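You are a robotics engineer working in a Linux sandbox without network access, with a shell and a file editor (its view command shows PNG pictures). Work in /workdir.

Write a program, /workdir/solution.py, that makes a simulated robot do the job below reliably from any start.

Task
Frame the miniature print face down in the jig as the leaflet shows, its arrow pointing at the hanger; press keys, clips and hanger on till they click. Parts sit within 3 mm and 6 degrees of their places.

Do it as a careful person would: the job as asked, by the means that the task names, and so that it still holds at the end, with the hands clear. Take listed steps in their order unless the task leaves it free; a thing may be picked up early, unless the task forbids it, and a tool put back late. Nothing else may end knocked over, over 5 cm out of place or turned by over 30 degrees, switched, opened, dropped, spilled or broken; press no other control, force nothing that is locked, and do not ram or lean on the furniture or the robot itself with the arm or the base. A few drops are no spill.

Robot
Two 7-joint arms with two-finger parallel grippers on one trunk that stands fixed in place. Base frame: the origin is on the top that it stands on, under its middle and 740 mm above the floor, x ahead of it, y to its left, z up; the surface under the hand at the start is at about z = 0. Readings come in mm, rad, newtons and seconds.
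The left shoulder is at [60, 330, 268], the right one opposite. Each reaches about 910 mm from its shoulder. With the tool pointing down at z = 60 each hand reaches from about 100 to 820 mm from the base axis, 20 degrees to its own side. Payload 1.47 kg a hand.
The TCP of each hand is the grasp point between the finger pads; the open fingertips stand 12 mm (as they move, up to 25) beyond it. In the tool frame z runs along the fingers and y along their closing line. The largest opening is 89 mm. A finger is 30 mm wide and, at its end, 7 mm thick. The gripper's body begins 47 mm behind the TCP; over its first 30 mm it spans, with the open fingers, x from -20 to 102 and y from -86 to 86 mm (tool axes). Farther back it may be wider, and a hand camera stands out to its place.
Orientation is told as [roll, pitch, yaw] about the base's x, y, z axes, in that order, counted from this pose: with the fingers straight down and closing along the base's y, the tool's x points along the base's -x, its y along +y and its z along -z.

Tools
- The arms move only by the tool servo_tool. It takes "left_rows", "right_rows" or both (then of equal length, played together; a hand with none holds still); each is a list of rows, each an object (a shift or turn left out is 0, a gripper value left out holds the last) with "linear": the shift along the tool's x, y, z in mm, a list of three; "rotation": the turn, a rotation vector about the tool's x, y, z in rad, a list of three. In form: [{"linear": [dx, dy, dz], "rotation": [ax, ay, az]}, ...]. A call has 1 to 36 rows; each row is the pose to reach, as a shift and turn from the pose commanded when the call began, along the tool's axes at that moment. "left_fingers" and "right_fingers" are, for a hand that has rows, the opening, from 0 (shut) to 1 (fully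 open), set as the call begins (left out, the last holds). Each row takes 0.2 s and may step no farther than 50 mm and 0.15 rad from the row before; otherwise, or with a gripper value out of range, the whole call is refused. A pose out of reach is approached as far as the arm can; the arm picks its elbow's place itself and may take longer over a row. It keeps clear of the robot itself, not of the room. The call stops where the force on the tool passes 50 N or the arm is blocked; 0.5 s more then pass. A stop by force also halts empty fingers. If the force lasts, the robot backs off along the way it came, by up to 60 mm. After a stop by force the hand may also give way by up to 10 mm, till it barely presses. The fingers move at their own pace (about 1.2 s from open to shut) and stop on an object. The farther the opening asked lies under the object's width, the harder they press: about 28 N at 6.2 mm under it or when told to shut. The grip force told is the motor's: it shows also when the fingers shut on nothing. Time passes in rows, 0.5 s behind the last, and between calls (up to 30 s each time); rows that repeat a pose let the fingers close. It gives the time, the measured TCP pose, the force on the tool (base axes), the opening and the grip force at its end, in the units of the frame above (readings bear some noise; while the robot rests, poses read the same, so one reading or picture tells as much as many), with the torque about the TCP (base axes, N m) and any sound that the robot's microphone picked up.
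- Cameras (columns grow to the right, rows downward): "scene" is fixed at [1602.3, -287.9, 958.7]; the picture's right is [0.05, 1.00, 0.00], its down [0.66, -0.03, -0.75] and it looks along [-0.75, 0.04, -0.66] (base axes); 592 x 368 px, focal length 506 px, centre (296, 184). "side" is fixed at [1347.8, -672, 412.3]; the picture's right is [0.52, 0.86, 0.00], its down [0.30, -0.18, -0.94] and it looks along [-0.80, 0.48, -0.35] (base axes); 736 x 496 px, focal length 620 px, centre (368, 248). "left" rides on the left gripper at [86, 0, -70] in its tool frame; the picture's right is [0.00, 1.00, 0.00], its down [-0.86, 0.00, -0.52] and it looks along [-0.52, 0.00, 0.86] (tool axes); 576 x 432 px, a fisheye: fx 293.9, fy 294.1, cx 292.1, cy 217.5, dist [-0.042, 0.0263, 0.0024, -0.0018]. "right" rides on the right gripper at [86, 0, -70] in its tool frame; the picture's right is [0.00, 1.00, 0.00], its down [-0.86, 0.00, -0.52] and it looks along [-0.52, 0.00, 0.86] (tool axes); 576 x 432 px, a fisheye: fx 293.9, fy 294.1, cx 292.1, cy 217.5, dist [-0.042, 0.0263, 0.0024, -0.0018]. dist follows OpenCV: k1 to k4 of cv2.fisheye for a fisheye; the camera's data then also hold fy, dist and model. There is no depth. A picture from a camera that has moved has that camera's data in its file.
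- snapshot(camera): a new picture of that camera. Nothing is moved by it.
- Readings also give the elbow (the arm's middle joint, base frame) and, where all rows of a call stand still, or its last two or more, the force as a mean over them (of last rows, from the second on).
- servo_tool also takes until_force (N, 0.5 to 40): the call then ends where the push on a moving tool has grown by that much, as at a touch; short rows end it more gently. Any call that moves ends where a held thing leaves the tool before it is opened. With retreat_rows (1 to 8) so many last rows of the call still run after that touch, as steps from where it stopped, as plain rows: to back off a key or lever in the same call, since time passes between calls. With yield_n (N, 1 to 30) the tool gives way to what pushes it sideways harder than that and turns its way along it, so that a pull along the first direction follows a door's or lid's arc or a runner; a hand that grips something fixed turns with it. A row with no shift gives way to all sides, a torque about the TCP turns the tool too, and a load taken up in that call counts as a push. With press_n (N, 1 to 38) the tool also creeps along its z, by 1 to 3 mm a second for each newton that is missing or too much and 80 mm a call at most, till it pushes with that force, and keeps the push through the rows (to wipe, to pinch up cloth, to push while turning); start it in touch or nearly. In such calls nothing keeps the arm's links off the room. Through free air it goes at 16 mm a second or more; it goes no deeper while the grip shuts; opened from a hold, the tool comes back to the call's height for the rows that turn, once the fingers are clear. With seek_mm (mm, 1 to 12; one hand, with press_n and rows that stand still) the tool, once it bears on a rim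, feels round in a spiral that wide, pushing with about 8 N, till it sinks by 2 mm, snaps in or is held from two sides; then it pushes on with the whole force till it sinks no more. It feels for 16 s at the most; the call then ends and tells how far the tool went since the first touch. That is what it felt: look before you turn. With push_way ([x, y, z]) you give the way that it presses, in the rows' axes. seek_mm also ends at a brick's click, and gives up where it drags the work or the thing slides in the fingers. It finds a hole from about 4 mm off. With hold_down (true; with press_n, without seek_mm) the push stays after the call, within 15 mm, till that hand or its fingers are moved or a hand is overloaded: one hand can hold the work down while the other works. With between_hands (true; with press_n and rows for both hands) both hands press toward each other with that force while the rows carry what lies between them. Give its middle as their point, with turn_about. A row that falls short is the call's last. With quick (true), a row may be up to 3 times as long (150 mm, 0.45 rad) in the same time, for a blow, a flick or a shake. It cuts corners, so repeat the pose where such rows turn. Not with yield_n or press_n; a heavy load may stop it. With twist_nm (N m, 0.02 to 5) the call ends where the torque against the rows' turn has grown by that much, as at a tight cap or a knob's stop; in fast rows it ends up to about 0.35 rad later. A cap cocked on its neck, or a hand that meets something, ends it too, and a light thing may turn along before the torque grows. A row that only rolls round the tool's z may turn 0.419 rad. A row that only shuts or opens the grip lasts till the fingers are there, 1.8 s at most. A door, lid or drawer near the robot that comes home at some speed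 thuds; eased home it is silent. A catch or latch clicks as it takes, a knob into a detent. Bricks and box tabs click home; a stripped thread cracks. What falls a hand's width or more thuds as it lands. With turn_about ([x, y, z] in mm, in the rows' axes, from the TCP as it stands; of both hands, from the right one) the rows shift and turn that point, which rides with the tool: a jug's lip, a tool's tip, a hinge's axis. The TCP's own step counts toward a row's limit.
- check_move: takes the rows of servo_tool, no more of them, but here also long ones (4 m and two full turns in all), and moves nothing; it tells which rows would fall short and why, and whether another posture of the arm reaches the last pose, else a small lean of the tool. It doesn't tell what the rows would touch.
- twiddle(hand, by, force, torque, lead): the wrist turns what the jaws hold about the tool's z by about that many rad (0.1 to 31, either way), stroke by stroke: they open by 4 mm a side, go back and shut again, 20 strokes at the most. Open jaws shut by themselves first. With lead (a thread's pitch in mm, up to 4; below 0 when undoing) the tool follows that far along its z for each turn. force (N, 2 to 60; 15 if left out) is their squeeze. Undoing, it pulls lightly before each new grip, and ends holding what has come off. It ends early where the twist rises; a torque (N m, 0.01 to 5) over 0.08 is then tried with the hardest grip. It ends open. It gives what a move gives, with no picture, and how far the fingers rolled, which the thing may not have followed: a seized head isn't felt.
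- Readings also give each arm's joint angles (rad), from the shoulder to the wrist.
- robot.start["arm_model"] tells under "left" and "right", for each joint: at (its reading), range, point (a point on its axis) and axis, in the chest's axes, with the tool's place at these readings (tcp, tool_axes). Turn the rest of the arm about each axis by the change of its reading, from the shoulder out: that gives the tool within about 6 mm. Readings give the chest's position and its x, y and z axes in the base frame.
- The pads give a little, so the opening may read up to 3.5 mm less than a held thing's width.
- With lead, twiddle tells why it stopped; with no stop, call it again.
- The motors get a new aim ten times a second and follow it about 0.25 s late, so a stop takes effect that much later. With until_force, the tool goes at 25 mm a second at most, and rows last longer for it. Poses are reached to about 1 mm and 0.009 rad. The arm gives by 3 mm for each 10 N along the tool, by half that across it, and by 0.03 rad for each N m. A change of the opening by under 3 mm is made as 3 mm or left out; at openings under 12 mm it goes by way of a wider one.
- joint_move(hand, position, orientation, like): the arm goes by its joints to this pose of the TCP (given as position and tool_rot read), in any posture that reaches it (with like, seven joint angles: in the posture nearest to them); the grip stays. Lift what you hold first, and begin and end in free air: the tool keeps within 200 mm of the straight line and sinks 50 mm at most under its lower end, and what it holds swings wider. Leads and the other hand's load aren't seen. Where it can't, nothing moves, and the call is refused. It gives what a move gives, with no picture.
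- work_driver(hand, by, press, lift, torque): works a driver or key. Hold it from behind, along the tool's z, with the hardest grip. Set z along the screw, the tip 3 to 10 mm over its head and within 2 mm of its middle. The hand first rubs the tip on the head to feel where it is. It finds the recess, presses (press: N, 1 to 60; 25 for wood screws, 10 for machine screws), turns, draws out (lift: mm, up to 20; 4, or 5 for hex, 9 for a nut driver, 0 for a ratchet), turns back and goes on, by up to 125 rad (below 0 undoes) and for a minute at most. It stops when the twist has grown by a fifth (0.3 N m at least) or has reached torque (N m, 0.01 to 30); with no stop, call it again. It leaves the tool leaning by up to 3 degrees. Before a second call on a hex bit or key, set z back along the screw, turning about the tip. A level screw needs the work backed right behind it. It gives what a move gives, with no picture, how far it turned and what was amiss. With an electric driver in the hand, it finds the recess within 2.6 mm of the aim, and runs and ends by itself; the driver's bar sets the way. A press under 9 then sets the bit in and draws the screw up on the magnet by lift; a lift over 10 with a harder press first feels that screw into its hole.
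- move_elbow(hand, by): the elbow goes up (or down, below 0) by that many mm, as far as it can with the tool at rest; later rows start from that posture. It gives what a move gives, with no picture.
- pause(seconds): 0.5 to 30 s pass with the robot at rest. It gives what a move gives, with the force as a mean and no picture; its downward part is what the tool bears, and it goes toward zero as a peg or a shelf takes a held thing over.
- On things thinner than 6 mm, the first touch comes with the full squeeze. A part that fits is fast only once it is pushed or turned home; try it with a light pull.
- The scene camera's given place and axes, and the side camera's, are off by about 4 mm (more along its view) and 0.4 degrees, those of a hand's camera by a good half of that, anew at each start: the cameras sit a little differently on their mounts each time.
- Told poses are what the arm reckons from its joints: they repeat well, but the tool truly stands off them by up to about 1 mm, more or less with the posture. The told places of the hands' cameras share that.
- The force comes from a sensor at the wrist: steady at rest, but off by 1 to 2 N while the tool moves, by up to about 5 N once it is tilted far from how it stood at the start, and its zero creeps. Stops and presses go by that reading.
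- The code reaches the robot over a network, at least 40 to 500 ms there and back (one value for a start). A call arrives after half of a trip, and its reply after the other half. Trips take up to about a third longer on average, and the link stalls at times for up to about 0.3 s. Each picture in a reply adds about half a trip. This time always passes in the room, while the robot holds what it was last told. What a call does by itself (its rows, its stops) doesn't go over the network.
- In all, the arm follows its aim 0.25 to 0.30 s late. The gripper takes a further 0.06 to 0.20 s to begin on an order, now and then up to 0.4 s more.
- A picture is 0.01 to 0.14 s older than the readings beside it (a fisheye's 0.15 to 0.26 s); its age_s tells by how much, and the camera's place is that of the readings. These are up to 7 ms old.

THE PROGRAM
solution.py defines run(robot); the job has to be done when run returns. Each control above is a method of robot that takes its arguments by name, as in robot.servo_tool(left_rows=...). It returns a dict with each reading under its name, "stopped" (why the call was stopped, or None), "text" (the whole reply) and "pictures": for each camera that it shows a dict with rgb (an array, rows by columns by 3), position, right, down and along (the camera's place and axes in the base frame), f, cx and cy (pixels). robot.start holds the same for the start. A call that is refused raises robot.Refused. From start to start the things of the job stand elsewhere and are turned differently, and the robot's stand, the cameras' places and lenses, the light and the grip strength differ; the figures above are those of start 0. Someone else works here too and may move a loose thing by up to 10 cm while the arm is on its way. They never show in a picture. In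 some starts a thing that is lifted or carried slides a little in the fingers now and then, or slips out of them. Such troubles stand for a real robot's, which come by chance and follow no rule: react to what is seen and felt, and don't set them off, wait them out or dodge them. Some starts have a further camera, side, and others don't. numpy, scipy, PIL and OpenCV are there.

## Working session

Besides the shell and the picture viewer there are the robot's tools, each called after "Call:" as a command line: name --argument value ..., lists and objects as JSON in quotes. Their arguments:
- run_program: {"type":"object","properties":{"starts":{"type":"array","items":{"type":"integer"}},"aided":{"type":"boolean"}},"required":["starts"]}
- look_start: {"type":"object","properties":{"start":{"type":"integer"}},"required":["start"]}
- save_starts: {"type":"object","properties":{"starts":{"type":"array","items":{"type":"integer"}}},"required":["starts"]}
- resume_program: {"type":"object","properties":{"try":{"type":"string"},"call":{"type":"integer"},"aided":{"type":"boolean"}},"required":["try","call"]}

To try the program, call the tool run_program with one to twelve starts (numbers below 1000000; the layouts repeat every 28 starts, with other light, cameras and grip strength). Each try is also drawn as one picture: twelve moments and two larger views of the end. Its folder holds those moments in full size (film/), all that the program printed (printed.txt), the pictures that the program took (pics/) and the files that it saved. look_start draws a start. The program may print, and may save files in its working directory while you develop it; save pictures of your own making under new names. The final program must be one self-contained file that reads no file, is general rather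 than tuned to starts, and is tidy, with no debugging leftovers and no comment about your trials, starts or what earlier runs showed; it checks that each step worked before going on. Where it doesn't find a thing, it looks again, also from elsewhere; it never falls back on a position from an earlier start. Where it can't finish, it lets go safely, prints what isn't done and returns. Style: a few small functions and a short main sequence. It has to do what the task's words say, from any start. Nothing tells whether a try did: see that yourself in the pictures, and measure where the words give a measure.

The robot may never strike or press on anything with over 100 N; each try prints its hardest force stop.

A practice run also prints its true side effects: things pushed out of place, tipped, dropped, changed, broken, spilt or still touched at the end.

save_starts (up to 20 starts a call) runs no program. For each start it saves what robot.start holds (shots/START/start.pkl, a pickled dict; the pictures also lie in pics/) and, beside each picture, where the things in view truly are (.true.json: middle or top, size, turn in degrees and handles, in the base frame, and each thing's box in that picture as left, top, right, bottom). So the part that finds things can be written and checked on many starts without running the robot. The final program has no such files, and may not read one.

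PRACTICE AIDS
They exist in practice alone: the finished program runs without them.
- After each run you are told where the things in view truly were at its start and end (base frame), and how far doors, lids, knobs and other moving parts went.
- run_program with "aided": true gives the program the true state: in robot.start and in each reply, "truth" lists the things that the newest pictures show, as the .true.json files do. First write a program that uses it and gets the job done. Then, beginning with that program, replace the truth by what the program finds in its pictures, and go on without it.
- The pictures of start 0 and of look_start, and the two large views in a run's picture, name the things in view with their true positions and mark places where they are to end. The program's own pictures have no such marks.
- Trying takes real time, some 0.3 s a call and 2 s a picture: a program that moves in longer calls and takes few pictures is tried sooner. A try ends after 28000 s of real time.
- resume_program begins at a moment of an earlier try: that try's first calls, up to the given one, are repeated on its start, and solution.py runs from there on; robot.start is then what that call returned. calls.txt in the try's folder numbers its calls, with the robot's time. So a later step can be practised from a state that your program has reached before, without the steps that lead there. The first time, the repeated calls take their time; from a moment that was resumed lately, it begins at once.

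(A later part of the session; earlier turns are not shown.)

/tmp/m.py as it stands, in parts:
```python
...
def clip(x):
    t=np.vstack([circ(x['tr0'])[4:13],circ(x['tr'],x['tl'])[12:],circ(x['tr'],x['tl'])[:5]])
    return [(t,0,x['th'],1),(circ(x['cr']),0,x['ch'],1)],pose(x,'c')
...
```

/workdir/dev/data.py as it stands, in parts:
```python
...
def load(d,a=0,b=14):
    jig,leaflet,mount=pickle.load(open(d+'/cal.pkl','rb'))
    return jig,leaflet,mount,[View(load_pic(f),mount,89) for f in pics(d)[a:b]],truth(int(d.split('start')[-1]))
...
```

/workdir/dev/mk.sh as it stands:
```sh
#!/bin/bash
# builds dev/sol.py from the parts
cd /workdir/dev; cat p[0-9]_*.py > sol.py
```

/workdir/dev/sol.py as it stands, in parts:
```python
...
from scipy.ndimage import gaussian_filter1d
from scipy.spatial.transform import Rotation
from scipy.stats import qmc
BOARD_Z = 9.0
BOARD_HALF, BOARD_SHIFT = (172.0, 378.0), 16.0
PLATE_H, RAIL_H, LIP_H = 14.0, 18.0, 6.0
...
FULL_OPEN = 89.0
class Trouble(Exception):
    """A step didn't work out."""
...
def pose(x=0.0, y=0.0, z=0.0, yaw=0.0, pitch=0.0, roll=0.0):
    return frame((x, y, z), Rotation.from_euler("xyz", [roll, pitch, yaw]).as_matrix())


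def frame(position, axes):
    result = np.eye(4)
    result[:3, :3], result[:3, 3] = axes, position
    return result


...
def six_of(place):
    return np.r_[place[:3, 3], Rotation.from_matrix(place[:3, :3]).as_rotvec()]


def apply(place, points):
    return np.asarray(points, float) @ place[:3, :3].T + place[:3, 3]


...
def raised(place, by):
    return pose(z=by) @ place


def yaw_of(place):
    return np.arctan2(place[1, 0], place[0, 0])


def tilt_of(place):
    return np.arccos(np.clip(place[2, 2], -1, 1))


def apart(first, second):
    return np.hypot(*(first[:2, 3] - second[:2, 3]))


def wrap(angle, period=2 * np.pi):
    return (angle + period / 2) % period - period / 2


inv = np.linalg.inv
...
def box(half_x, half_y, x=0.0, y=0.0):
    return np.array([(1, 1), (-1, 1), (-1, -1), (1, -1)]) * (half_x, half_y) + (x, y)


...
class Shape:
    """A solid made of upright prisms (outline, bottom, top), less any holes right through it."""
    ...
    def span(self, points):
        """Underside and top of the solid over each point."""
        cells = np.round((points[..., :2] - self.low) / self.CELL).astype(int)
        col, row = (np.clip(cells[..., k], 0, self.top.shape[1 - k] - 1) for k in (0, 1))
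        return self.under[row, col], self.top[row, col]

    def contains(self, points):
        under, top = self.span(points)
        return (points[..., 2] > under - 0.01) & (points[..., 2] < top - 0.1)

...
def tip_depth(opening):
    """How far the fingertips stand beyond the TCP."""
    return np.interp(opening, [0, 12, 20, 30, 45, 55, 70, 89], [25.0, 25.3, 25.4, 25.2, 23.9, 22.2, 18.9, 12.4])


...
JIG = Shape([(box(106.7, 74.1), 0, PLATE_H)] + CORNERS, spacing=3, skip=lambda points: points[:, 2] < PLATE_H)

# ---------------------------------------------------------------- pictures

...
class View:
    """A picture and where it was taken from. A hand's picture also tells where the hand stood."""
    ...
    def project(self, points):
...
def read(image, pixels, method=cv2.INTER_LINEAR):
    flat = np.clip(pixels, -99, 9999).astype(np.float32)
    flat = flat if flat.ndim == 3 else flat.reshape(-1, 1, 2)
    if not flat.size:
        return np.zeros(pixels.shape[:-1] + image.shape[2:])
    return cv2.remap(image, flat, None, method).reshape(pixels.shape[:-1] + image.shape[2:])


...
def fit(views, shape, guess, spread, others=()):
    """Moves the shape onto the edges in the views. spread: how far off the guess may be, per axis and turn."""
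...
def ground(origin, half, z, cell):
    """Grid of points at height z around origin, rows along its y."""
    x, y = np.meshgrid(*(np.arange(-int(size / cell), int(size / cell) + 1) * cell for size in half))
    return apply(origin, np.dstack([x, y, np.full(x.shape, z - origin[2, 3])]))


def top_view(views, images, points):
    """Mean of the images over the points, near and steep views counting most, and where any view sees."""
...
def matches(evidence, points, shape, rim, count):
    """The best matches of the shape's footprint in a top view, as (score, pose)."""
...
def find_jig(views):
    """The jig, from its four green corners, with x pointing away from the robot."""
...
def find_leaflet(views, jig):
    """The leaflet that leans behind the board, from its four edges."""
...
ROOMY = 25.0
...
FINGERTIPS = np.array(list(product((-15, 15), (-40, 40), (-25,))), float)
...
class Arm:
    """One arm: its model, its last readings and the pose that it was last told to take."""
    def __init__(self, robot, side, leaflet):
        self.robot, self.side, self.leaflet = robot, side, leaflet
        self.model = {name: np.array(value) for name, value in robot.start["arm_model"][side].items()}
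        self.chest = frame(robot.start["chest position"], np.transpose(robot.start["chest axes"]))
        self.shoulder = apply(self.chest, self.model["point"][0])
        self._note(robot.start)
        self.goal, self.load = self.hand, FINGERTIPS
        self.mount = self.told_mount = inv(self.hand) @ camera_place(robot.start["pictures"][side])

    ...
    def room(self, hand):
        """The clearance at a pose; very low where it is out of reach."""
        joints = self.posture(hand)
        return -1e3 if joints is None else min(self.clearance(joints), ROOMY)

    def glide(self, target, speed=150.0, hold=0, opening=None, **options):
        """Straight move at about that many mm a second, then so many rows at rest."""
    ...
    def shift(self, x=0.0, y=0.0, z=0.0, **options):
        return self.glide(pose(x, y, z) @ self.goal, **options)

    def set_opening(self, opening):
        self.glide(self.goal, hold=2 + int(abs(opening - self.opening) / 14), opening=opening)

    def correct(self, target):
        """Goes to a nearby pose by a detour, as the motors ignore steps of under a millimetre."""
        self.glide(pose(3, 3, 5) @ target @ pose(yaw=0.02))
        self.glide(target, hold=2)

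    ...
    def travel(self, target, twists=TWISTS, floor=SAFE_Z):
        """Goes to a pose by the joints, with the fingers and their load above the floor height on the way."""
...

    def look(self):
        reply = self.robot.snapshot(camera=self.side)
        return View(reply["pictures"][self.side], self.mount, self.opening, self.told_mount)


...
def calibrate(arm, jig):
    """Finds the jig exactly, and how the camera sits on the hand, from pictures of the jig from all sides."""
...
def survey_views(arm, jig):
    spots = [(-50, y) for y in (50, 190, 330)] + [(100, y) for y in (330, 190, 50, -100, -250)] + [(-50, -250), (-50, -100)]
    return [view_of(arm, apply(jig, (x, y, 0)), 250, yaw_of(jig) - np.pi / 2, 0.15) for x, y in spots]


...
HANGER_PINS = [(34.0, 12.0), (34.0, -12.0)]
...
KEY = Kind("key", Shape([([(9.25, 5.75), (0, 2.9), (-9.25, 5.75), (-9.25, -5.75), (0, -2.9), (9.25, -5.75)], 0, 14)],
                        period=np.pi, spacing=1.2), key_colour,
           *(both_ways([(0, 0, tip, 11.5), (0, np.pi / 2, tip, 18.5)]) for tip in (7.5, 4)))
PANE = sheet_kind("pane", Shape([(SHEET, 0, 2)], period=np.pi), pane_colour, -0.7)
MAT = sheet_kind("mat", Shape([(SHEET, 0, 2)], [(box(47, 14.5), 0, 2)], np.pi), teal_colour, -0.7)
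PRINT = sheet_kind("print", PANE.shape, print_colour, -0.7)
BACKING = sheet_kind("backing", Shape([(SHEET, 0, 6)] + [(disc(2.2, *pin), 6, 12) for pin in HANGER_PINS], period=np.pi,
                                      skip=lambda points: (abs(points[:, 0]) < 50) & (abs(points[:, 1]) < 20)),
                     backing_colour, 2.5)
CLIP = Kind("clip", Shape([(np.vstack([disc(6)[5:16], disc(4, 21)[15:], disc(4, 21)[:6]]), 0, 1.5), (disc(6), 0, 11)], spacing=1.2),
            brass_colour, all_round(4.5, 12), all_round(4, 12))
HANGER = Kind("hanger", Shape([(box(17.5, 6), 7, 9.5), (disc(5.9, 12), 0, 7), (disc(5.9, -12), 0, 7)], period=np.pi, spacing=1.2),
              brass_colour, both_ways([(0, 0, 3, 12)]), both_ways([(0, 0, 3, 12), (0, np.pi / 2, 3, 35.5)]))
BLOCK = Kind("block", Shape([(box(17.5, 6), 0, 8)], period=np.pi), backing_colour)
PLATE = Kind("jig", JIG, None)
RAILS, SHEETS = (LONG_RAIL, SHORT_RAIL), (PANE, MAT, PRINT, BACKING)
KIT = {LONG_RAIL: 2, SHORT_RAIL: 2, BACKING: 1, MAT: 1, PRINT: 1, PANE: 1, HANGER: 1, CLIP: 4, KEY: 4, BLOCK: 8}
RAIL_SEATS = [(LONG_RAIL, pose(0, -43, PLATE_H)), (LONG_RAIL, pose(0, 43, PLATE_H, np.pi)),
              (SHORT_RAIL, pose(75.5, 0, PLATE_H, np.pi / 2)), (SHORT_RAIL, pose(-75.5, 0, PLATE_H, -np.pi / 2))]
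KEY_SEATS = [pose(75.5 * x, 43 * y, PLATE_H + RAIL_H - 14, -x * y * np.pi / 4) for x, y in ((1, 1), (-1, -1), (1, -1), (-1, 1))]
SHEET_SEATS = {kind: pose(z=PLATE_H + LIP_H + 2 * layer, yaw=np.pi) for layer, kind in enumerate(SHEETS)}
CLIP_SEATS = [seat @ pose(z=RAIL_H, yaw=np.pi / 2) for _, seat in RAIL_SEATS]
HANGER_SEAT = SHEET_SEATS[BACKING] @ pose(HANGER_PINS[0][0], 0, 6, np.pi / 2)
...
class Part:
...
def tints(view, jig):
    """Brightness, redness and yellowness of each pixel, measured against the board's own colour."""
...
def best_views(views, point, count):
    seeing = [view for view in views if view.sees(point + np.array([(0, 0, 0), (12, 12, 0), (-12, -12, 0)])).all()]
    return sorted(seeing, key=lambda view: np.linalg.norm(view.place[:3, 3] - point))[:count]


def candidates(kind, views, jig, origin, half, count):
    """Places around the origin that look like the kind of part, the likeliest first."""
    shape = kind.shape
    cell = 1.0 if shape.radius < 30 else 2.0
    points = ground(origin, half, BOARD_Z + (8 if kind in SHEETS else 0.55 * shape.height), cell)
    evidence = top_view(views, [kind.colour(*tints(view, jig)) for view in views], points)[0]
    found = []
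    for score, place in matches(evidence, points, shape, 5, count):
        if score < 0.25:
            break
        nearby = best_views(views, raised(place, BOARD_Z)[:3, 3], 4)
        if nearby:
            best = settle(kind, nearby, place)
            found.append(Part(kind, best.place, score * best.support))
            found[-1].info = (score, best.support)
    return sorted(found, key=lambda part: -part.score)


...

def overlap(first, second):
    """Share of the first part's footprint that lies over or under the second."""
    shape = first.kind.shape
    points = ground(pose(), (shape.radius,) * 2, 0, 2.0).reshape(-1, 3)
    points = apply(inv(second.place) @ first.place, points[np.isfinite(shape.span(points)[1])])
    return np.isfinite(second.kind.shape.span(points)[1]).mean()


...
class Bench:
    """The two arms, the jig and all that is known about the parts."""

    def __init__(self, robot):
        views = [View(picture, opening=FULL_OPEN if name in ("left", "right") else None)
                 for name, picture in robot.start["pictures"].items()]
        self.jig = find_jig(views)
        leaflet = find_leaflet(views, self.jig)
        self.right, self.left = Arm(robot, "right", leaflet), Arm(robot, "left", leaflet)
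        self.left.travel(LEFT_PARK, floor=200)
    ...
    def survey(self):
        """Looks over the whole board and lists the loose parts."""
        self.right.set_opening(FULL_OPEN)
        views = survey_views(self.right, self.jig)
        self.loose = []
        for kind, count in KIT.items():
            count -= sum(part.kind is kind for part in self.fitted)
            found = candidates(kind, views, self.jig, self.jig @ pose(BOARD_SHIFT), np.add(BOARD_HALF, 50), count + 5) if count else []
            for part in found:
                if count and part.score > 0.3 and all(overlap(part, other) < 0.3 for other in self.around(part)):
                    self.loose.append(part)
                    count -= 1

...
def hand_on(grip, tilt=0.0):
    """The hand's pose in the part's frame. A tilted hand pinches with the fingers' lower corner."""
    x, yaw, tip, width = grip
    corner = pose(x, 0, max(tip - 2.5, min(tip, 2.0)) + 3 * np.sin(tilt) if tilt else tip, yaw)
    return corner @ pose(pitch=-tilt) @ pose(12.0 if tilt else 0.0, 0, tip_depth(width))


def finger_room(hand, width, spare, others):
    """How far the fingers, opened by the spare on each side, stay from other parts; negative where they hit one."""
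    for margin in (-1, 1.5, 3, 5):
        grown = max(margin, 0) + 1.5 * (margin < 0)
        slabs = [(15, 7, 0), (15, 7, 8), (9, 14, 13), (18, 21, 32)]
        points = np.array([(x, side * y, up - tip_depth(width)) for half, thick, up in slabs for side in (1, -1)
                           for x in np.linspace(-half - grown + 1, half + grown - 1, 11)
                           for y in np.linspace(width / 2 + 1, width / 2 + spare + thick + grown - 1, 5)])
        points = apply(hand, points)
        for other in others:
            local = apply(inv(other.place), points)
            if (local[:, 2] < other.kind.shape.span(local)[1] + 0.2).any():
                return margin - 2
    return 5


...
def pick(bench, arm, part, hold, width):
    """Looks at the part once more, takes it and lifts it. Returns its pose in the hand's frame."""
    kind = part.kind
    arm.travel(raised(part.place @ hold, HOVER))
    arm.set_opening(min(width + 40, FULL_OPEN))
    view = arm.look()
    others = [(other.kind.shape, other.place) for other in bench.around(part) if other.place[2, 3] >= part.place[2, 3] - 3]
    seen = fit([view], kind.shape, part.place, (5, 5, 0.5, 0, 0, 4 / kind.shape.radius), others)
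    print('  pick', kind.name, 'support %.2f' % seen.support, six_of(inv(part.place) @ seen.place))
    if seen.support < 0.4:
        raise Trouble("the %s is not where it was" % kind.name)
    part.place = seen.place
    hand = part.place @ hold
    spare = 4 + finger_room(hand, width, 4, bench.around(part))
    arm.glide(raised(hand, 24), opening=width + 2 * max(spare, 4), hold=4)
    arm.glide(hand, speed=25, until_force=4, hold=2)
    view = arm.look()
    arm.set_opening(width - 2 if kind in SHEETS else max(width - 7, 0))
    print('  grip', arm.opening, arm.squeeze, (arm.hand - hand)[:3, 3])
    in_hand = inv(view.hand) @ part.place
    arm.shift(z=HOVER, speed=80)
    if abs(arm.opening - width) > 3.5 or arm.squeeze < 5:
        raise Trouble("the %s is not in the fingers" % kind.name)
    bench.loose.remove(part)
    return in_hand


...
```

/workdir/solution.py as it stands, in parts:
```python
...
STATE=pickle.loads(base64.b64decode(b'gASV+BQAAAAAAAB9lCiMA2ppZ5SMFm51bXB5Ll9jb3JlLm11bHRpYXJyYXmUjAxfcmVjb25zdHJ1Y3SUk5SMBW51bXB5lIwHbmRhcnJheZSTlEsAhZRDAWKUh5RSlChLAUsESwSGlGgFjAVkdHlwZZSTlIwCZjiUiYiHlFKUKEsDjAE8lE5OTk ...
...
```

View /tmp/a.png

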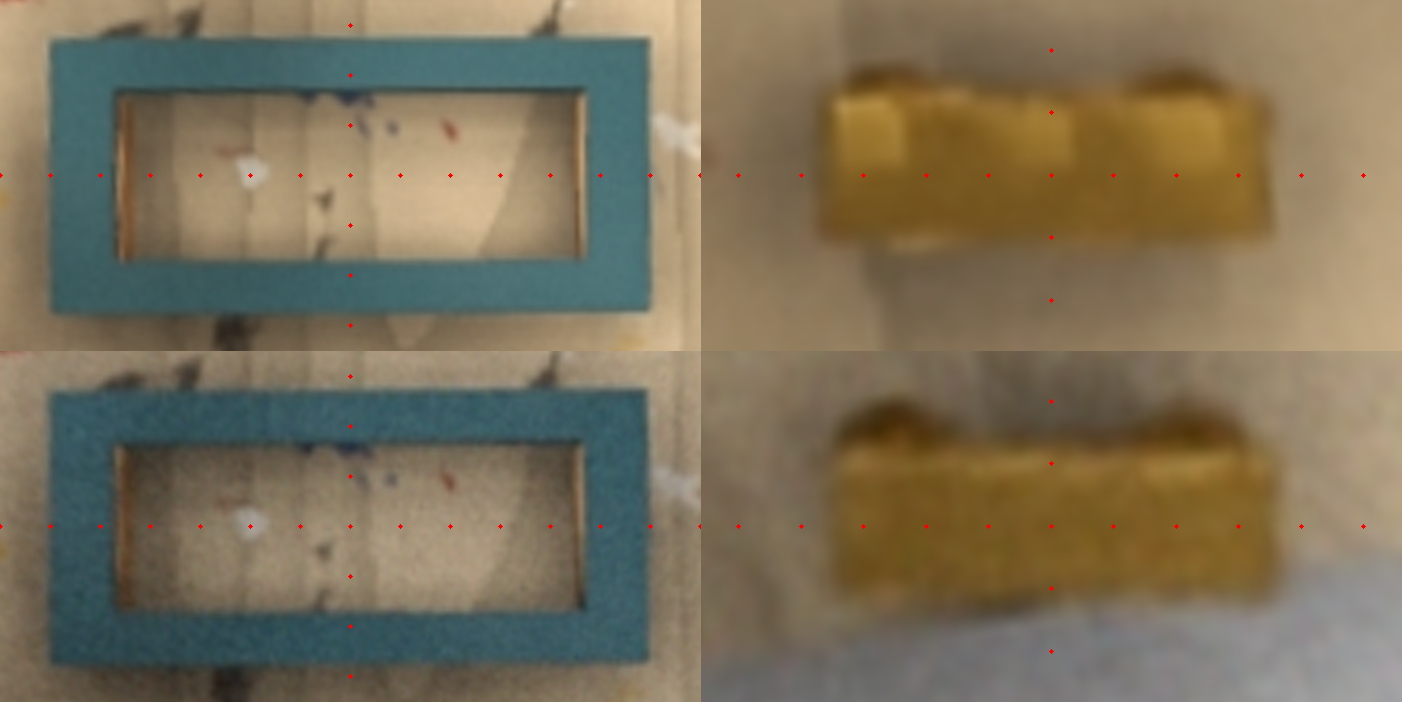

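```bash
cd /workdir/dev; python3 - <<'E'
s=open('p6_parts.py').read()
s=s.replace("box(47, 14.5)","box(47.2, 17.2)").replace("box(17.5, 6), 7, 9.5","box(17.9, 5.9), 7, 9.5")
a=s.index('def candidates(');b=s.index('def overlap(')
s=s[:a]+'''def on_board(points, jig, margin=0.0):
    return (abs(apply(inv(jig @ pose(BOARD_SHIFT)), points)[..., :2]) < np.subtract(BOARD_HALF, margin)).all(-1)


def candidates(kind, views, jig, count):
    """Places on and around the board that look like the kind of part, the likeliest first."""
    shape = kind.shape
    level = BOARD_Z + (8 if kind in SHEETS else 0.55 * shape.height)
    points = ground(jig @ pose(BOARD_SHIFT), np.add(BOARD_HALF, 50), level, 1.0 if shape.radius < 30 else 2.0)
    evidence = top_view(views, [kind.colour(*tints(view, jig)) for view in views], points)[0]
    if kind is PRINT:
        evidence *= on_board(points, jig, 6)
    found = []
    for score, place in matches(evidence, points, shape, 5, count):
        nearby = best_views(views, raised(place, BOARD_Z)[:3, 3], 4)
        if nearby and score > 0.25:
            best = settle(kind, nearby, raised(place, BOARD_Z), jig)
            if best.support > 0.55 and score * best.support > 0.28:
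                found.append(Part(kind, best.place, score * best.support))
                found[-1].info = (score, best.support)
    return sorted(found, key=lambda part: -part.score)


def settle(kind, views, place, jig):
    """Fits a part that was found by its colour, either way round and at whatever height and slant it lies."""
    turn = 7 / kind.shape.radius
    guesses = [(pose(z=5), (5, 5, 7, 0, 0, turn))] if kind in SHEETS else [(pose(), (5, 5, 1, 0, 0, turn))]
    if JIG.contains(apply(inv(jig), place[:3, 3] + (0, 0, 5))):
        guesses += [(pose(z=z), (8, 8, 7, 0.1, 0.08, turn)) for z in (PLATE_H + 3, PLATE_H + RAIL_H - 3)]
    elif kind in SHEETS:
        guesses += [(pose(z=7, roll=roll, pitch=pitch), (5, 5, 6, 0.12, 0.07, turn))
                    for roll, pitch in ((0, 0), (0.2, 0), (-0.2, 0), (0, 0.12), (0, -0.12))]
    if kind in RAILS:
        guesses += [(guess @ pose(y=7, yaw=np.pi), spread) for guess, spread in guesses]
    fits = [fit(views, kind.shape, place @ guess, spread) for guess, spread in guesses]
    return max(fits, key=lambda found: found.support - 0.03 * (tilt_of(found.place) > 1e-3))


def footprint(part, cell=2.0):
    shape = part.kind.shape
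    points = ground(pose(), (shape.radius,) * 2, 0, cell).reshape(-1, 3)
    return apply(part.place, points[np.isfinite(shape.span(points)[1])])


def overlap(first, second):
    """Share of the first part's footprint that lies over or under the second."""
    return np.isfinite(second.kind.shape.span(apply(inv(second.place), footprint(first)))[1]).mean()


def merged(parts, origin):
    """One shape, in the origin's frame, of parts that stand upright."""
    prisms, edges = [], []
    for part in parts:
        link, shape = inv(origin) @ part.place, part.kind.shape
        prisms += [(apply(link, np.c_[outline, 0 * outline[:, 0]])[:, :2], low + link[2, 3], high + link[2, 3])
                   for outline, low, high in shape.prisms]
        edges.append(np.c_[apply(link, shape.edges[:, :3]), (shape.edges[:, 3:].reshape(-1, 3) @ link[:3, :3].T).reshape(-1, 9)])
    shape = Shape(prisms, spacing=100)
    shape.edges = np.vstack(edges)
    return shape


def log_colours(view, place, points):
    return np.log(read(view.rgb, view.project(apply(place, points))) + 8)


def shows_picture(view, place):
    """Whether the print lies with its picture up: the picture's ground is teal, the back is white."""
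    colours = log_colours(view, place, ground(pose(), (45, 18), 2, 2.0))
    return np.mean(colours[..., 1] - colours[..., 0] > 0.3) > 0.25


def top_end(kind, view, place):
    """The pose of the print or the backing with x toward the arrow's head or the hanger's pins."""
    def mark(way):
        if kind is PRINT:
            colours = log_colours(view, way, np.vstack([ground(pose(25, y), (20, 2), 2, 1.0) for y in (9, -9)]))
            return np.mean(colours[..., 2] - colours[..., 0] > 0.3)
        patches = [log_colours(view, way, ground(pose(*pin), (5, 5), 8, 0.4)).reshape(-1, 3) for pin in HANGER_PINS]
        return np.mean([np.percentile(np.linalg.norm(patch - np.median(patch, 0), axis=1), 95) for patch in patches])

    ways = sorted(((mark(way), way) for way in (place, place @ pose(yaw=np.pi))), key=lambda pair: pair[0])
    print('  top end', kind.name, ways[0][0], ways[1][0])
    if ways[1][0] < 1.5 * ways[0][0] + 0.03:
        raise Trouble("the %s's top end can't be told" % kind.name)
    return ways[1][1]
'''
open('p6_parts.py','w').write(s)
E
cat > p7_bench.py <<'E'


# ---------------------------------------------------------------- the bench

LEFT_PARK = pose(350, 330, 330, yaw=-0.6 * np.pi)
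HOVER = 50.0
TILTS = (0.0, 0.3, 0.5, 0.7, 0.9)


class Bench:
    """The two arms, the jig and all that is known about the parts."""

    def __init__(self, robot):
        views = [View(picture, opening=FULL_OPEN if name in ("left", "right") else None)
                 for name, picture in robot.start["pictures"].items()]
        self.jig = find_jig(views)
        leaflet = find_leaflet(views, self.jig)
        self.right, self.left = Arm(robot, "right", leaflet), Arm(robot, "left", leaflet)
        self.left.travel(LEFT_PARK, floor=170)
        self.jig = calibrate(self.right, self.jig)
        self.fitted, self.loose = [Part(PLATE, self.jig)], []

    def survey(self):
        """Looks over the whole board and lists the loose parts."""
        self.right.set_opening(FULL_OPEN)
        views = survey_views(self.right, self.jig)
        self.loose = []
        for kind, count in KIT.items():
            count -= sum(part.kind is kind for part in self.fitted)
            for part in candidates(kind, views, self.jig, KIT[kind] + 5) if count else ():
                if count and not any(mistaken(part, other) for other in self.around(part)):
                    self.loose.append(part)
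                    count -= 1
        print('survey', ' '.join('%s:%.2f' % (p.kind.name[:5], p.score) for p in self.loose))

    def around(self, part):
        return [other for other in self.loose + self.fitted if other is not part
                and apart(other.place, part.place) < other.kind.shape.radius + part.kind.shape.radius + 70]

    def covers(self, part):
        """The loose parts that lie on this one."""
        return [other for other in self.around(part) if other in self.loose and other.kind is not BLOCK
                and overlap(part, other) > 0.01 and rests_on(other, part)]

    def frame_parts(self, kinds):
        return [part for part in self.fitted if part.kind in kinds]


def rests_on(upper, lower):
    points = footprint(upper)
    local = apply(inv(lower.place), points)
    top = lower.kind.shape.span(local)[1]
    return np.isfinite(top).any() and np.median((local[:, 2] - top)[np.isfinite(top)]) > -0.5 * lower.kind.shape.height - 1


def mistaken(part, other):
    """Whether a find is just another look at a part that is known already."""
    return overlap(part, other) > 0.3 and not (rests_on(part, other) and part.place[2, 3] > other.place[2, 3] + 5)


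# ---------------------------------------------------------------- choosing grips and free spots

@dataclass
class Grip:
    """The hand's pose in a part's frame, the part's width there, and how awkward that is."""
    hand: np.ndarray
    width: float
    cost: float = 0.0


def grip_at(x, yaw, tip, width, tilt=0.0):
    """A tilted hand pinches with the fingers' lower corner."""
    return Grip(pose(x, 0, tip, yaw) @ pose(pitch=-tilt) @ pose(13.5 * (tilt > 0), 0, tip_depth(width)), width)


def finger_room(hand, width, others, spare=3.0):
    """How far the fingers, opened by the spare on each side, stay from other parts; negative where they hit one."""
    for margin in (0.5, 2, 4, 6):
        slabs = [(15, width / 2, 7, 0), (15, width / 2, 7, 8), (9, width / 2, 14, 13), (18, width / 2, 21, 32), (22, 0, 70, 68)]
        points = np.array([(x, side * y, up - tip_depth(width)) for half, inner, thick, up in slabs for side in (1, -1)
                           for x in np.linspace(-half - margin, half + margin, 11)
                           for y in np.linspace(inner + 1, inner + spare + thick + margin, 6)])
        points = apply(hand, points)
        for other in others:
            local = apply(inv(other.place), points)
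            if (local[:, 2] < other.kind.shape.span(local)[1] + 0.2).any():
                return margin - 2
    return 6


def awkwardness(arm, hand):
    """A cost for lack of room, at a pose and on the way down to it."""
    return 0.6 * (ROOMY - min(arm.room(hand), arm.room(raised(hand, HOVER))))


def best_grip(bench, arm, part, grips, seats=()):
    """The least awkward of the grips, for taking the part and bringing it to one of the seats; or None."""
    best = None
    for grip in sorted(grips, key=lambda grip: grip.cost):
        if best and grip.cost >= best.cost:
            break
        fingers = finger_room(part.place @ grip.hand, grip.width, bench.around(part))
        cost = grip.cost + 1.5 * (6 - fingers)
        if fingers < 0 or (best and cost >= best.cost):
            continue
        cost += awkwardness(arm, part.place @ grip.hand)
        if cost < 100:
            cost += min([awkwardness(arm, seat @ grip.hand) for seat in seats] or [0])
        if cost < (best.cost if best else 100):
            best = Grip(grip.hand, grip.width, cost)
    return best


def fitting_grips(kind):
    grips = [grip_at(*grip) for grip in kind.grips]
    for grip in grips:
        ahead = inv(grip.hand)[0, 3] - (20 if kind in SHEETS else 0)
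        grip.cost = 0.12 * abs(ahead) + 3 * abs(wrap(yaw_of(grip.hand), kind.shape.period if kind is CLIP else np.pi))
    return grips


def towing_grips(arm, part):
    """Grips for which the hand may lean outward, so as to reach far."""
    outward = np.arctan2(*(part.place[:2, 3] - arm.shoulder[:2])[::-1])
    grips = []
    for tow, tilt in product(part.kind.tows, TILTS[:1] if part.kind in SHEETS else TILTS):
        turn = abs(wrap(yaw_of(part.place) + tow[1] - outward))
        if not tilt or turn < 1.0:
            grips.append(grip_at(*tow, tilt))
            grips[-1].cost = 3 * tilt + tilt * turn + 0.1 * abs(tow[0]) + 4 * (tow[3] < 5)
    return grips


def free_spot(bench, arm, part, grip):
    """A place on the board where the part can be put down, and taken up again with the hand upright."""
    others = [other for other in bench.loose + bench.fitted if other is not part]
    taken = cKDTree(np.vstack([footprint(other, 4.0) for other in others])[:, :2])
    outline = footprint(Part(part.kind, pose()), 4.0)
    spots = []
    for x, y in ground(bench.jig @ pose(BOARD_SHIFT), BOARD_HALF, 0, 15.0).reshape(-1, 3)[:, :2]:
        for turn in (0, 0.4, -0.4, 0.8, -0.8, 1.2, -1.2, 1.57) if part.kind.shape.radius > 30 else (0,):
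            spot = pose(x, y, BOARD_Z, yaw_of(part.place) + turn)
            points = apply(spot, outline)
            gap = taken.query(points[:, :2], distance_upper_bound=35)[0].min() if on_board(points, bench.jig, 12).all() else 0
            if gap > 8:
                reach = abs(np.hypot(*(spot[:2, 3] - arm.shoulder[:2])) - 500)
                spots.append((max(35 - gap, 0) + 0.1 * max(reach - 90, 0) + 0.02 * apart(spot, part.place) + abs(turn), spot))
    for _, spot in sorted(spots, key=lambda pair: pair[0])[:40]:
        there = Part(part.kind, spot)
        if awkwardness(arm, spot @ grip.hand) < 3 and finger_room(spot @ grip.hand, grip.width, others) > 1:
            again = best_grip(bench, arm, there, fitting_grips(part.kind))
            if again and again.cost < 5:
                return spot
    raise Trouble("no free spot for the %s" % part.kind.name)


# ---------------------------------------------------------------- handling one part

@dataclass
class Held:
    """A part in a hand, its pose in the hand's frame and its width between the fingers."""
    arm: Arm
    part: Part
    in_hand: np.ndarray
    width: float

    def __post_init__(self):
        shape = self.part.kind.shape
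        corners = np.array(list(product(*zip([*shape.low, 0], [*shape.high, shape.height]))))
        self.arm.load, self.arm.held = np.vstack([FINGERTIPS, apply(self.in_hand, corners)]), self

    def hand_for(self, place):
        return place @ inv(self.in_hand)

    def height_over(self, place):
        return (self.arm.hand @ self.in_hand - place)[2, 3]

    def still_held(self):
        return abs(self.arm.opening - self.width) < 4 and self.arm.squeeze > 4

    def check(self):
        if not self.still_held():
            raise Trouble("the %s is not in the fingers" % self.part.kind.name)

    def release(self, spare=3.5):
        self.arm.set_opening(self.width + 2 * spare)
        self.arm.load, self.arm.held = FINGERTIPS, None


def shut_on(arm, kind, width):
    """Sheets are held lightly, lest they buckle."""
    arm.set_opening(width - 2 if kind in (PANE, MAT, PRINT) else max(width - 7, 0))


def pick(bench, arm, part, grip):
    """Looks at the part once more, takes it and lifts it."""
    kind, others = part.kind, bench.around(part)
    arm.travel(raised(part.place @ grip.hand, HOVER))
    arm.set_opening(min(grip.width + 45, FULL_OPEN))
    above = [(other.kind.shape, other.place) for other in others if other.place[2, 3] >= part.place[2, 3] - 3]
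    seen = fit([arm.look()], kind.shape, part.place, (5, 5, 0.5 if arm is bench.right else 3, 0, 0, 4 / kind.shape.radius), above)
    print('  pick', kind.name, 'support %.2f' % seen.support, six_of(inv(part.place) @ seen.place)[[0, 1, 2, 5]], 'cost %.1f tilt %.1f width %d' % (grip.cost, tilt_of(grip.hand), grip.width), 'twist', arm.joints[2])
    if seen.support < 0.5:
        raise Trouble("the %s is not where it was" % kind.name)
    if arm is bench.right:
        part.place = seen.place
    hand = part.place @ grip.hand
    spare = 3 + np.clip(finger_room(hand, grip.width, others) - 1.5, 0, 4)
    arm.glide(raised(hand, 22), opening=grip.width + 2 * spare, hold=4)
    arm.glide(hand, speed=25, until_force=4, hold=1)
    if arm.hand[2, 3] > hand[2, 3] + 2:
        raise Trouble("the fingers met something beside the %s" % kind.name)
    shut_on(arm, kind, grip.width)
    print('  grip', arm.opening, arm.squeeze, (arm.hand - hand)[:3, 3], 'twist', arm.joints[2])
    held = Held(arm, part, inv(arm.hand) @ part.place, grip.width)
    held.in_hand[1, 3] = inv(grip.hand)[1, 3]
    held.check()
    bench.loose.remove(part)
    arm.shift(z=HOVER, speed=80)
    held.check()
    return held


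def put_down(bench, held):
    """Sets the held part on a free spot of the board."""
    arm, part = held.arm, held.part
    part.place = arm.hand @ held.in_hand
    spot = free_spot(bench, arm, part, Grip(inv(held.in_hand), held.width))
    arm.travel(held.hand_for(raised(spot, 20)))
    held.check()
    arm.shift(z=-22, speed=20, until_force=3, hold=1)
    print('  put down', (inv(bench.jig) @ spot)[:2, 3], held.height_over(spot))
    held.release(5)
    arm.shift(z=HOVER)
    part.place = spot
    bench.loose.append(part)


def move_away(bench, part):
    """Takes a part that is in the way, or too far off, to a free spot within easy reach."""
    grip = best_grip(bench, bench.right, part, towing_grips(bench.right, part) + fitting_grips(part.kind))
    if grip is None:
        raise Trouble("the %s can't be got at" % part.kind.name)
    put_down(bench, pick(bench, bench.right, part, grip))


def take(bench, arm, kind, seats, grips):
    """Takes the handiest loose part of the kind, first clearing what lies on it or drawing it nearer."""
    for _ in range(4):
        parts = [part for part in bench.loose if part.kind is kind]
        free = [part for part in parts if not bench.covers(part)]
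        options = [(best_grip(bench, arm, part, grips, seats), part) for part in free]
        grip, part = min(options, key=lambda option: option[0].cost if option[0] else np.inf, default=(None, None))
        if grip and (grip.cost < 10 or kind in SHEETS or arm.room(part.place @ grip.hand) > 15):
            return pick(bench, arm, part, grip)
        tows = [(best_grip(bench, bench.right, part, towing_grips(bench.right, part)), part) for part in free]
        if any(tow for tow, _ in tows):
            move_away(bench, min(tows, key=lambda option: option[0].cost if option[0] else np.inf)[1])
        else:
            move_away(bench, obstacle(bench, kind, parts))
            bench.survey()
    raise Trouble("no %s can be got at" % kind.name)


def obstacle(bench, kind, parts):
    """The loose part that is most in the way of these. Where none was found, the backing may hide one."""
    movable = [other for other in bench.loose if other.kind is not BLOCK and not bench.covers(other)]
    if parts:
        near_by = [other for other in movable if other in bench.around(parts[0])]
        gaps = [cKDTree(footprint(other)[:, :2]).query(footprint(parts[0])[:, :2])[0].min() for other in near_by]
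        suspects = [near_by[np.argmin(gaps)]] if near_by and min(gaps) < 25 else []
    else:
        suspects = [other for other in movable if other.kind is BACKING]
    if not suspects:
        raise Trouble("no %s is in sight and free" % kind.name)
    return suspects[0]
E
cat > p8_steps.py <<'E'


# ---------------------------------------------------------------- fitting parts

FRAME_TOP = BOARD_Z + PLATE_H + RAIL_H


def look_at_held(held, view):
    """Where the held part is in a picture. It may have slid or turned in the fingers."""
    kind = held.part.kind
    spread = np.array([4, 1.5, 1.2, 0, 0.02, 0.2 if kind is CLIP else 0.015])
    axes = abs(held.in_hand[:3, :3].T)
    found = fit([view], kind.shape, view.hand @ held.in_hand, np.r_[axes @ spread[:3], axes @ spread[3:]])
    if found.support < 0.45:
        raise Trouble("the %s has slipped in the fingers" % kind.name)
    return found


def line_up(bench, held, seats, gap):
    """Brings the held part over the handiest seat, by pictures that show it together with the frame. Returns that seat."""
    arm, kind, origin = held.arm, held.part.kind, bench.jig
    guide = merged(bench.frame_parts((PLATE,) + RAILS if kind in RAILS else RAILS), origin)
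    seat = min(seats, key=lambda seat: awkwardness(arm, held.hand_for(origin @ seat)))
    arm.travel(held.hand_for(raised(origin @ seat, gap)))
    for tries_left in (3, 2, 1, 0):
        held.check()
        view = arm.look()
        part = look_at_held(held, view)
        base = fit([view], guide, origin, (2.5, 2.5, 0.5, 0, 0, 0.012), [(kind.shape, part.place)])
        origin = base.place
        miss = six_of(inv(raised(origin @ seat, gap)) @ part.place)
        print('  line', '%.2f/%d %.2f/%d' % (part.support, part.count, base.support, base.count), 'inhand', six_of(inv(view.hand @ held.in_hand) @ part.place) * [1, 1, 1, 57, 57, 57],
              'base', six_of(inv(bench.jig) @ origin)[[0, 1, 2, 5]] * [1, 1, 1, 57], 'miss', miss * [1, 1, 1, 57, 57, 57])
        if base.support < 0.5:
            raise Trouble("the frame is not as it was left")
        if not tries_left or max(abs(miss[0]), abs(miss[1]) + abs(miss[5]) * kind.shape.radius / 2) < 0.4:
            break
        arm.correct(raised(origin @ seat, gap) @ inv(part.place) @ view.hand)
    held.in_hand = inv(view.hand) @ part.place
    return origin @ seat


def depth_left(held, seat):
    """How much lower the held part can go, till it is seated or the fingers meet the frame."""
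    tips = held.arm.hand[2, 3] - tip_depth(held.width) - FRAME_TOP
    return held.height_over(seat) if held.part.kind in RAILS + (CLIP, HANGER) else tips


def lower_in(held, seat, start, nudges):
    """Lowers the held part into its seat from that height, trying a little to the side where it meets a rim."""
    for x, y in nudges:
        held.arm.glide(held.hand_for(raised(seat @ pose(x, y), start)), speed=60, hold=1)
        held.arm.shift(z=-depth_left(held, seat) - 1.5, speed=15, until_force=3, hold=1)
        print('  lower', x, y, depth_left(held, seat), held.arm.force)
        if depth_left(held, seat) < 1.5:
            return
    raise Trouble("the %s doesn't go into its place" % held.part.kind.name)


def feel_in(held, seat, force):
    """Lowers a key, a clip or the hanger, and feels round for its hole or pin. Tells whether it clicked."""
    arm = held.arm
    arm.shift(z=-depth_left(held, seat) - 1, speed=15, until_force=3, hold=1)
    print('  down', depth_left(held, seat), six_of(inv(seat) @ arm.hand @ held.in_hand)[:2])
    if depth_left(held, seat) > 2.2:
        arm.glide(arm.goal, hold=5, press_n=force, seek_mm=3)
        print('  seek', depth_left(held, seat), six_of(inv(seat) @ arm.hand @ held.in_hand)[:2], arm.stopped)
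    if depth_left(held, seat) > 2.2:
        raise Trouble("the %s doesn't go into its place" % held.part.kind.name)
    return arm.clicked()


def press_till_click(arm):
    for force in (12, 24, 38, 38):
        arm.glide(arm.goal, hold=7, press_n=force)
        print('  press', force, arm.hand[:3, 3], arm.force)
        if arm.clicked():
            return True
    return False


def press_on_top(arm, seat, height):
    """Presses a released part home with the shut fingertips."""
    top = pose(*seat[:2, 3], seat[2, 3] + height + tip_depth(0), yaw_of(arm.goal))
    arm.glide(raised(top, 14))
    arm.set_opening(0)
    arm.glide(raised(top, -2), speed=15, until_force=3, hold=1)
    print('  top', (arm.hand - top)[:3, 3])
    return arm.clicked() or press_till_click(arm)


def inspect(bench, part, seat):
    """Backs off and makes sure in a picture that the part lies in its seat. Notes it as fitted."""
    arm, kind = bench.right, part.kind
    arm.glide(pose(*arm.goal[:2, 3], FRAME_TOP + 55, yaw_of(arm.goal)))
    arm.glide(raised(arm.goal, 15), opening=FULL_OPEN, hold=7)
    others = [(other.kind.shape, other.place) for other in bench.frame_parts(RAILS) if kind is not KEY]
    found = fit([arm.look()], kind.shape, seat, (3, 3, 1, 0.02, 0.02, 3 / kind.shape.radius), others)
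    miss = six_of(inv(seat) @ found.place)
    print('  result', kind.name, '%.2f/%d' % (found.support, found.count), miss * [1, 1, 1, 57, 57, 57])
    part.place = seat
    bench.fitted.append(part)


def either_way(bench, seat):
    return [seat, seat @ pose(yaw=np.pi)]


def take_for(bench, kind, seats):
    return take(bench, bench.right, kind, [bench.jig @ seat for seat in seats], fitting_grips(kind))


def fit_rail(bench, kind, seat):
    held = take_for(bench, kind, [seat])
    goal = line_up(bench, held, [seat], RAIL_H + 5)
    held.arm.glide(held.hand_for(raised(goal @ pose(y=-2), RAIL_H + 3)))
    held.arm.shift(z=-10, speed=25, until_force=3)
    lower_in(held, goal, 11, [(0, 0.2), (0, 1.5), (1.2, 0.8), (-1.2, 0.8)])
    held.release()
    inspect(bench, held.part, bench.jig @ seat)


def fit_key(bench, kind, seat):
    seats = either_way(bench, seat)
    held = take_for(bench, kind, seats)
    goal = line_up(bench, held, seats, kind.shape.height + 4)
    feel_in(held, goal, 10)
    held.release()
    if not press_on_top(held.arm, goal, kind.shape.height):
        raise Trouble("the key didn't click")
    inspect(bench, held.part, goal)


def fit_on_pins(bench, kind, seat):
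    seats = [seat] if kind is CLIP else either_way(bench, seat)
    held = take_for(bench, kind, seats)
    goal = line_up(bench, held, seats, 10)
    clicked = feel_in(held, goal, 10) or press_till_click(held.arm)
    held.release()
    if not clicked and not press_on_top(held.arm, goal, kind.shape.height):
        raise Trouble("the %s didn't click" % kind.name)
    inspect(bench, held.part, goal)


def meeting_place(bench):
    """Where the hands can meet with most room: the print stands upright there, its face toward the left hand."""
    places = [pose(x, y, z, turn) @ frame((0, 0, 0), np.c_[(0, 0, 1), (1, 0, 0), (0, 1, 0)])
              for x, y, z, turn in product((380, 440), (0, 60), (170, 220), (0, -0.4))]
    return max(places, key=lambda place: min(bench.left.room(place @ GIVING.hand), bench.right.room(place @ OVER @ TAKING.hand),
                                             bench.right.room(place @ OVER @ raised(TAKING.hand, 70))))


GIVING, TAKING = grip_at(20, 0, -1.2, 55), grip_at(-20, 0, -0.7, 55)
OVER = pose(z=2, roll=np.pi)


def turn_print_over(bench):
    """The left hand lifts the print and offers its back to the right hand."""
    left, right = bench.left, bench.right
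    given = take(bench, left, PRINT, (), [GIVING, Grip(pose(yaw=np.pi) @ GIVING.hand, 55)])
    if given.in_hand[0, 0] < 0:
        given.in_hand = given.in_hand @ pose(yaw=np.pi)
    place = meeting_place(bench)
    print('  meet', place[:3, 3])
    left.travel(given.hand_for(place))
    given.check()
    place = place @ OVER
    right.travel(place @ raised(TAKING.hand, 70))
    for gap in (30, 0):
        seen = fit([right.look()], PRINT.shape, place, (6, 5, 5, 0.03, 0.03, 0.03))
        print('  offered %.2f' % seen.support, six_of(inv(place) @ seen.place) * [1, 1, 1, 57, 57, 57])
        if seen.support < 0.45:
            raise Trouble("the print is not in the left hand")
        place = seen.place
        right.glide(place @ raised(TAKING.hand, gap), speed=50, opening=67, hold=3)
    shut_on(right, PRINT, 55)
    held = Held(right, given.part, inv(right.hand) @ place, 55)
    held.check()
    given.release(7)
    left.glide(left.goal @ pose(z=70))
    left.travel(LEFT_PARK, floor=100)
    return held


def fit_sheet(bench, kind, seat):
    seats = either_way(bench, seat)
    held = turn_print_over(bench) if kind is PRINT else take_for(bench, kind, seats)
    if kind in (PRINT, BACKING):
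        view = held.arm.look()
        held.in_hand, seats = inv(view.hand) @ top_end(kind, view, view.hand @ held.in_hand), [seat]
    above = FRAME_TOP - BOARD_Z - seat[2, 3] + 4
    goal = line_up(bench, held, seats, above)
    lower_in(held, goal, above - 1, [(0, 0), (1.2, 0), (-1.2, 0), (0, 1.2), (0, -1.2)])
    held.arm.shift(z=1)
    held.release(3)
    held.arm.look()
    inspect(bench, held.part, goal)


STEPS = ([(fit_rail, kind, seat) for kind, seat in RAIL_SEATS] + [(fit_key, KEY, seat) for seat in KEY_SEATS]
         + [(fit_sheet, kind, seat) for kind, seat in SHEET_SEATS.items()]
         + [(fit_on_pins, CLIP, seat) for seat in CLIP_SEATS] + [(fit_on_pins, HANGER, HANGER_SEAT)])
E
python3 - <<'E'
s=open('/workdir/dev/p1_geom.py').read()
s=s.replace("from scipy.spatial.transform","from scipy.spatial import cKDTree\nfrom scipy.spatial.transform")
open('/workdir/dev/p1_geom.py','w').write(s)
s=open('/workdir/dev/p4_arm.py').read()
s=s.replace("self.goal, self.load = self.hand, FINGERTIPS","self.goal, self.load, self.held = self.hand, FINGERTIPS, None")
s=s.replace("    def look(self):",'''    def clicked(self):
        return any(line.startswith("heard") and ("snap" in line or "click" in line) for line in self.text.splitlines())

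    def look(self):''')
open('/workdir/dev/p4_arm.py','w').write(s)
E
cat > exp_head.py <<'E'

import pickle,copy,traceback
np.set_printoptions(precision=2,suppress=True,linewidth=200)
_note=Arm._note
def _n2(s,r):
    _note(s,r)
    x=[l[:110] for l in s.text.split('\n') if not l.startswith(('time_s','left_','right_','chest','right joints','left joints','stopped in row','hardest','stops so','the right tool went'))]
    if x and r is not s.robot.start: print('   !!',x)
Arm._note=_n2
class Counted:
    def __init__(s,r,n=0): s.r,s.n,s.start,s.Refused=r,n,r.start,r.Refused
    def __getattr__(s,k):
        def f(**a):
            out=getattr(s.r,k)(**a);s.n+=1;return out
        return f
def dump(b,name):
    arms={a.side:{k:v for k,v in vars(a).items() if k not in('robot','held')} for a in(b.right,b.left)}
    pickle.dump(dict(jig=b.jig,arms=arms,call=b.right.robot.n,loose=[(p.kind.name,p.place) for p in b.loose],fitted=[(p.kind.name,p.place) for p in b.fitted]),open(name+'.pkl','wb'))
def restore(robot,d):
    K={k.name:k for k in list(KIT)+[PLATE]};b=Bench.__new__(Bench);b.jig=np.array(d['jig'])
    for s in('right','left'):
        a=Arm.__new__(Arm);vars(a).update(copy.deepcopy(d['arms'][s]));a.robot=robot;a.held=None;setattr(b,s,a)
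    b.loose=[Part(K[n],np.array(p)) for n,p in d['loose']];b.fitted=[Part(K[n],np.array(p)) for n,p in d['fitted']];return b
E
cat > mkexp.py <<'E'
import sys,pickle,base64,subprocess,numpy as np
# usage: mkexp.py body.py [state.pkl]
subprocess.run(['sh','/workdir/dev/mk.sh'],cwd='/workdir/dev')
s=open('/workdir/dev/sol.py').read()+open('/workdir/dev/exp_head.py').read()
if len(sys.argv)>2:
    d=pickle.load(open(sys.argv[2],'rb'));print('resume at call',d['call'])
    s+='import base64\nSTATE=pickle.loads(base64.b64decode(%r))\n'%base64.b64encode(pickle.dumps(d))
else: s+='STATE=None\n'
open('/workdir/solution.py','w').write(s+open(sys.argv[1]).read())
E
cat > e_steps.py <<'E'
def run(robot):
    robot=Counted(robot,STATE['call'] if STATE else 0)
    if STATE: b=restore(robot,STATE)
    else: b=Bench(robot);b.survey()
    try:
        while len(b.fitted)<=len(STEPS):
            n=len(b.fitted)-1;dump(b,'s%d'%n);f,kind,seat=STEPS[n];print('STEP',n,kind.name,'call',robot.n)
            f(b,kind,seat)
        dump(b,'s17')
    except Trouble as e: print('TROUBLE',e,robot.n);b.right.look()
    print('.'*3000)
E
sed -i "s/print('.'\*3000)/print('\\\\n'*1500)/" e_steps.py; python3 mkexp.py e_steps.py; cd ..; python3 -c "import solution"
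```

```text
(no output)
```

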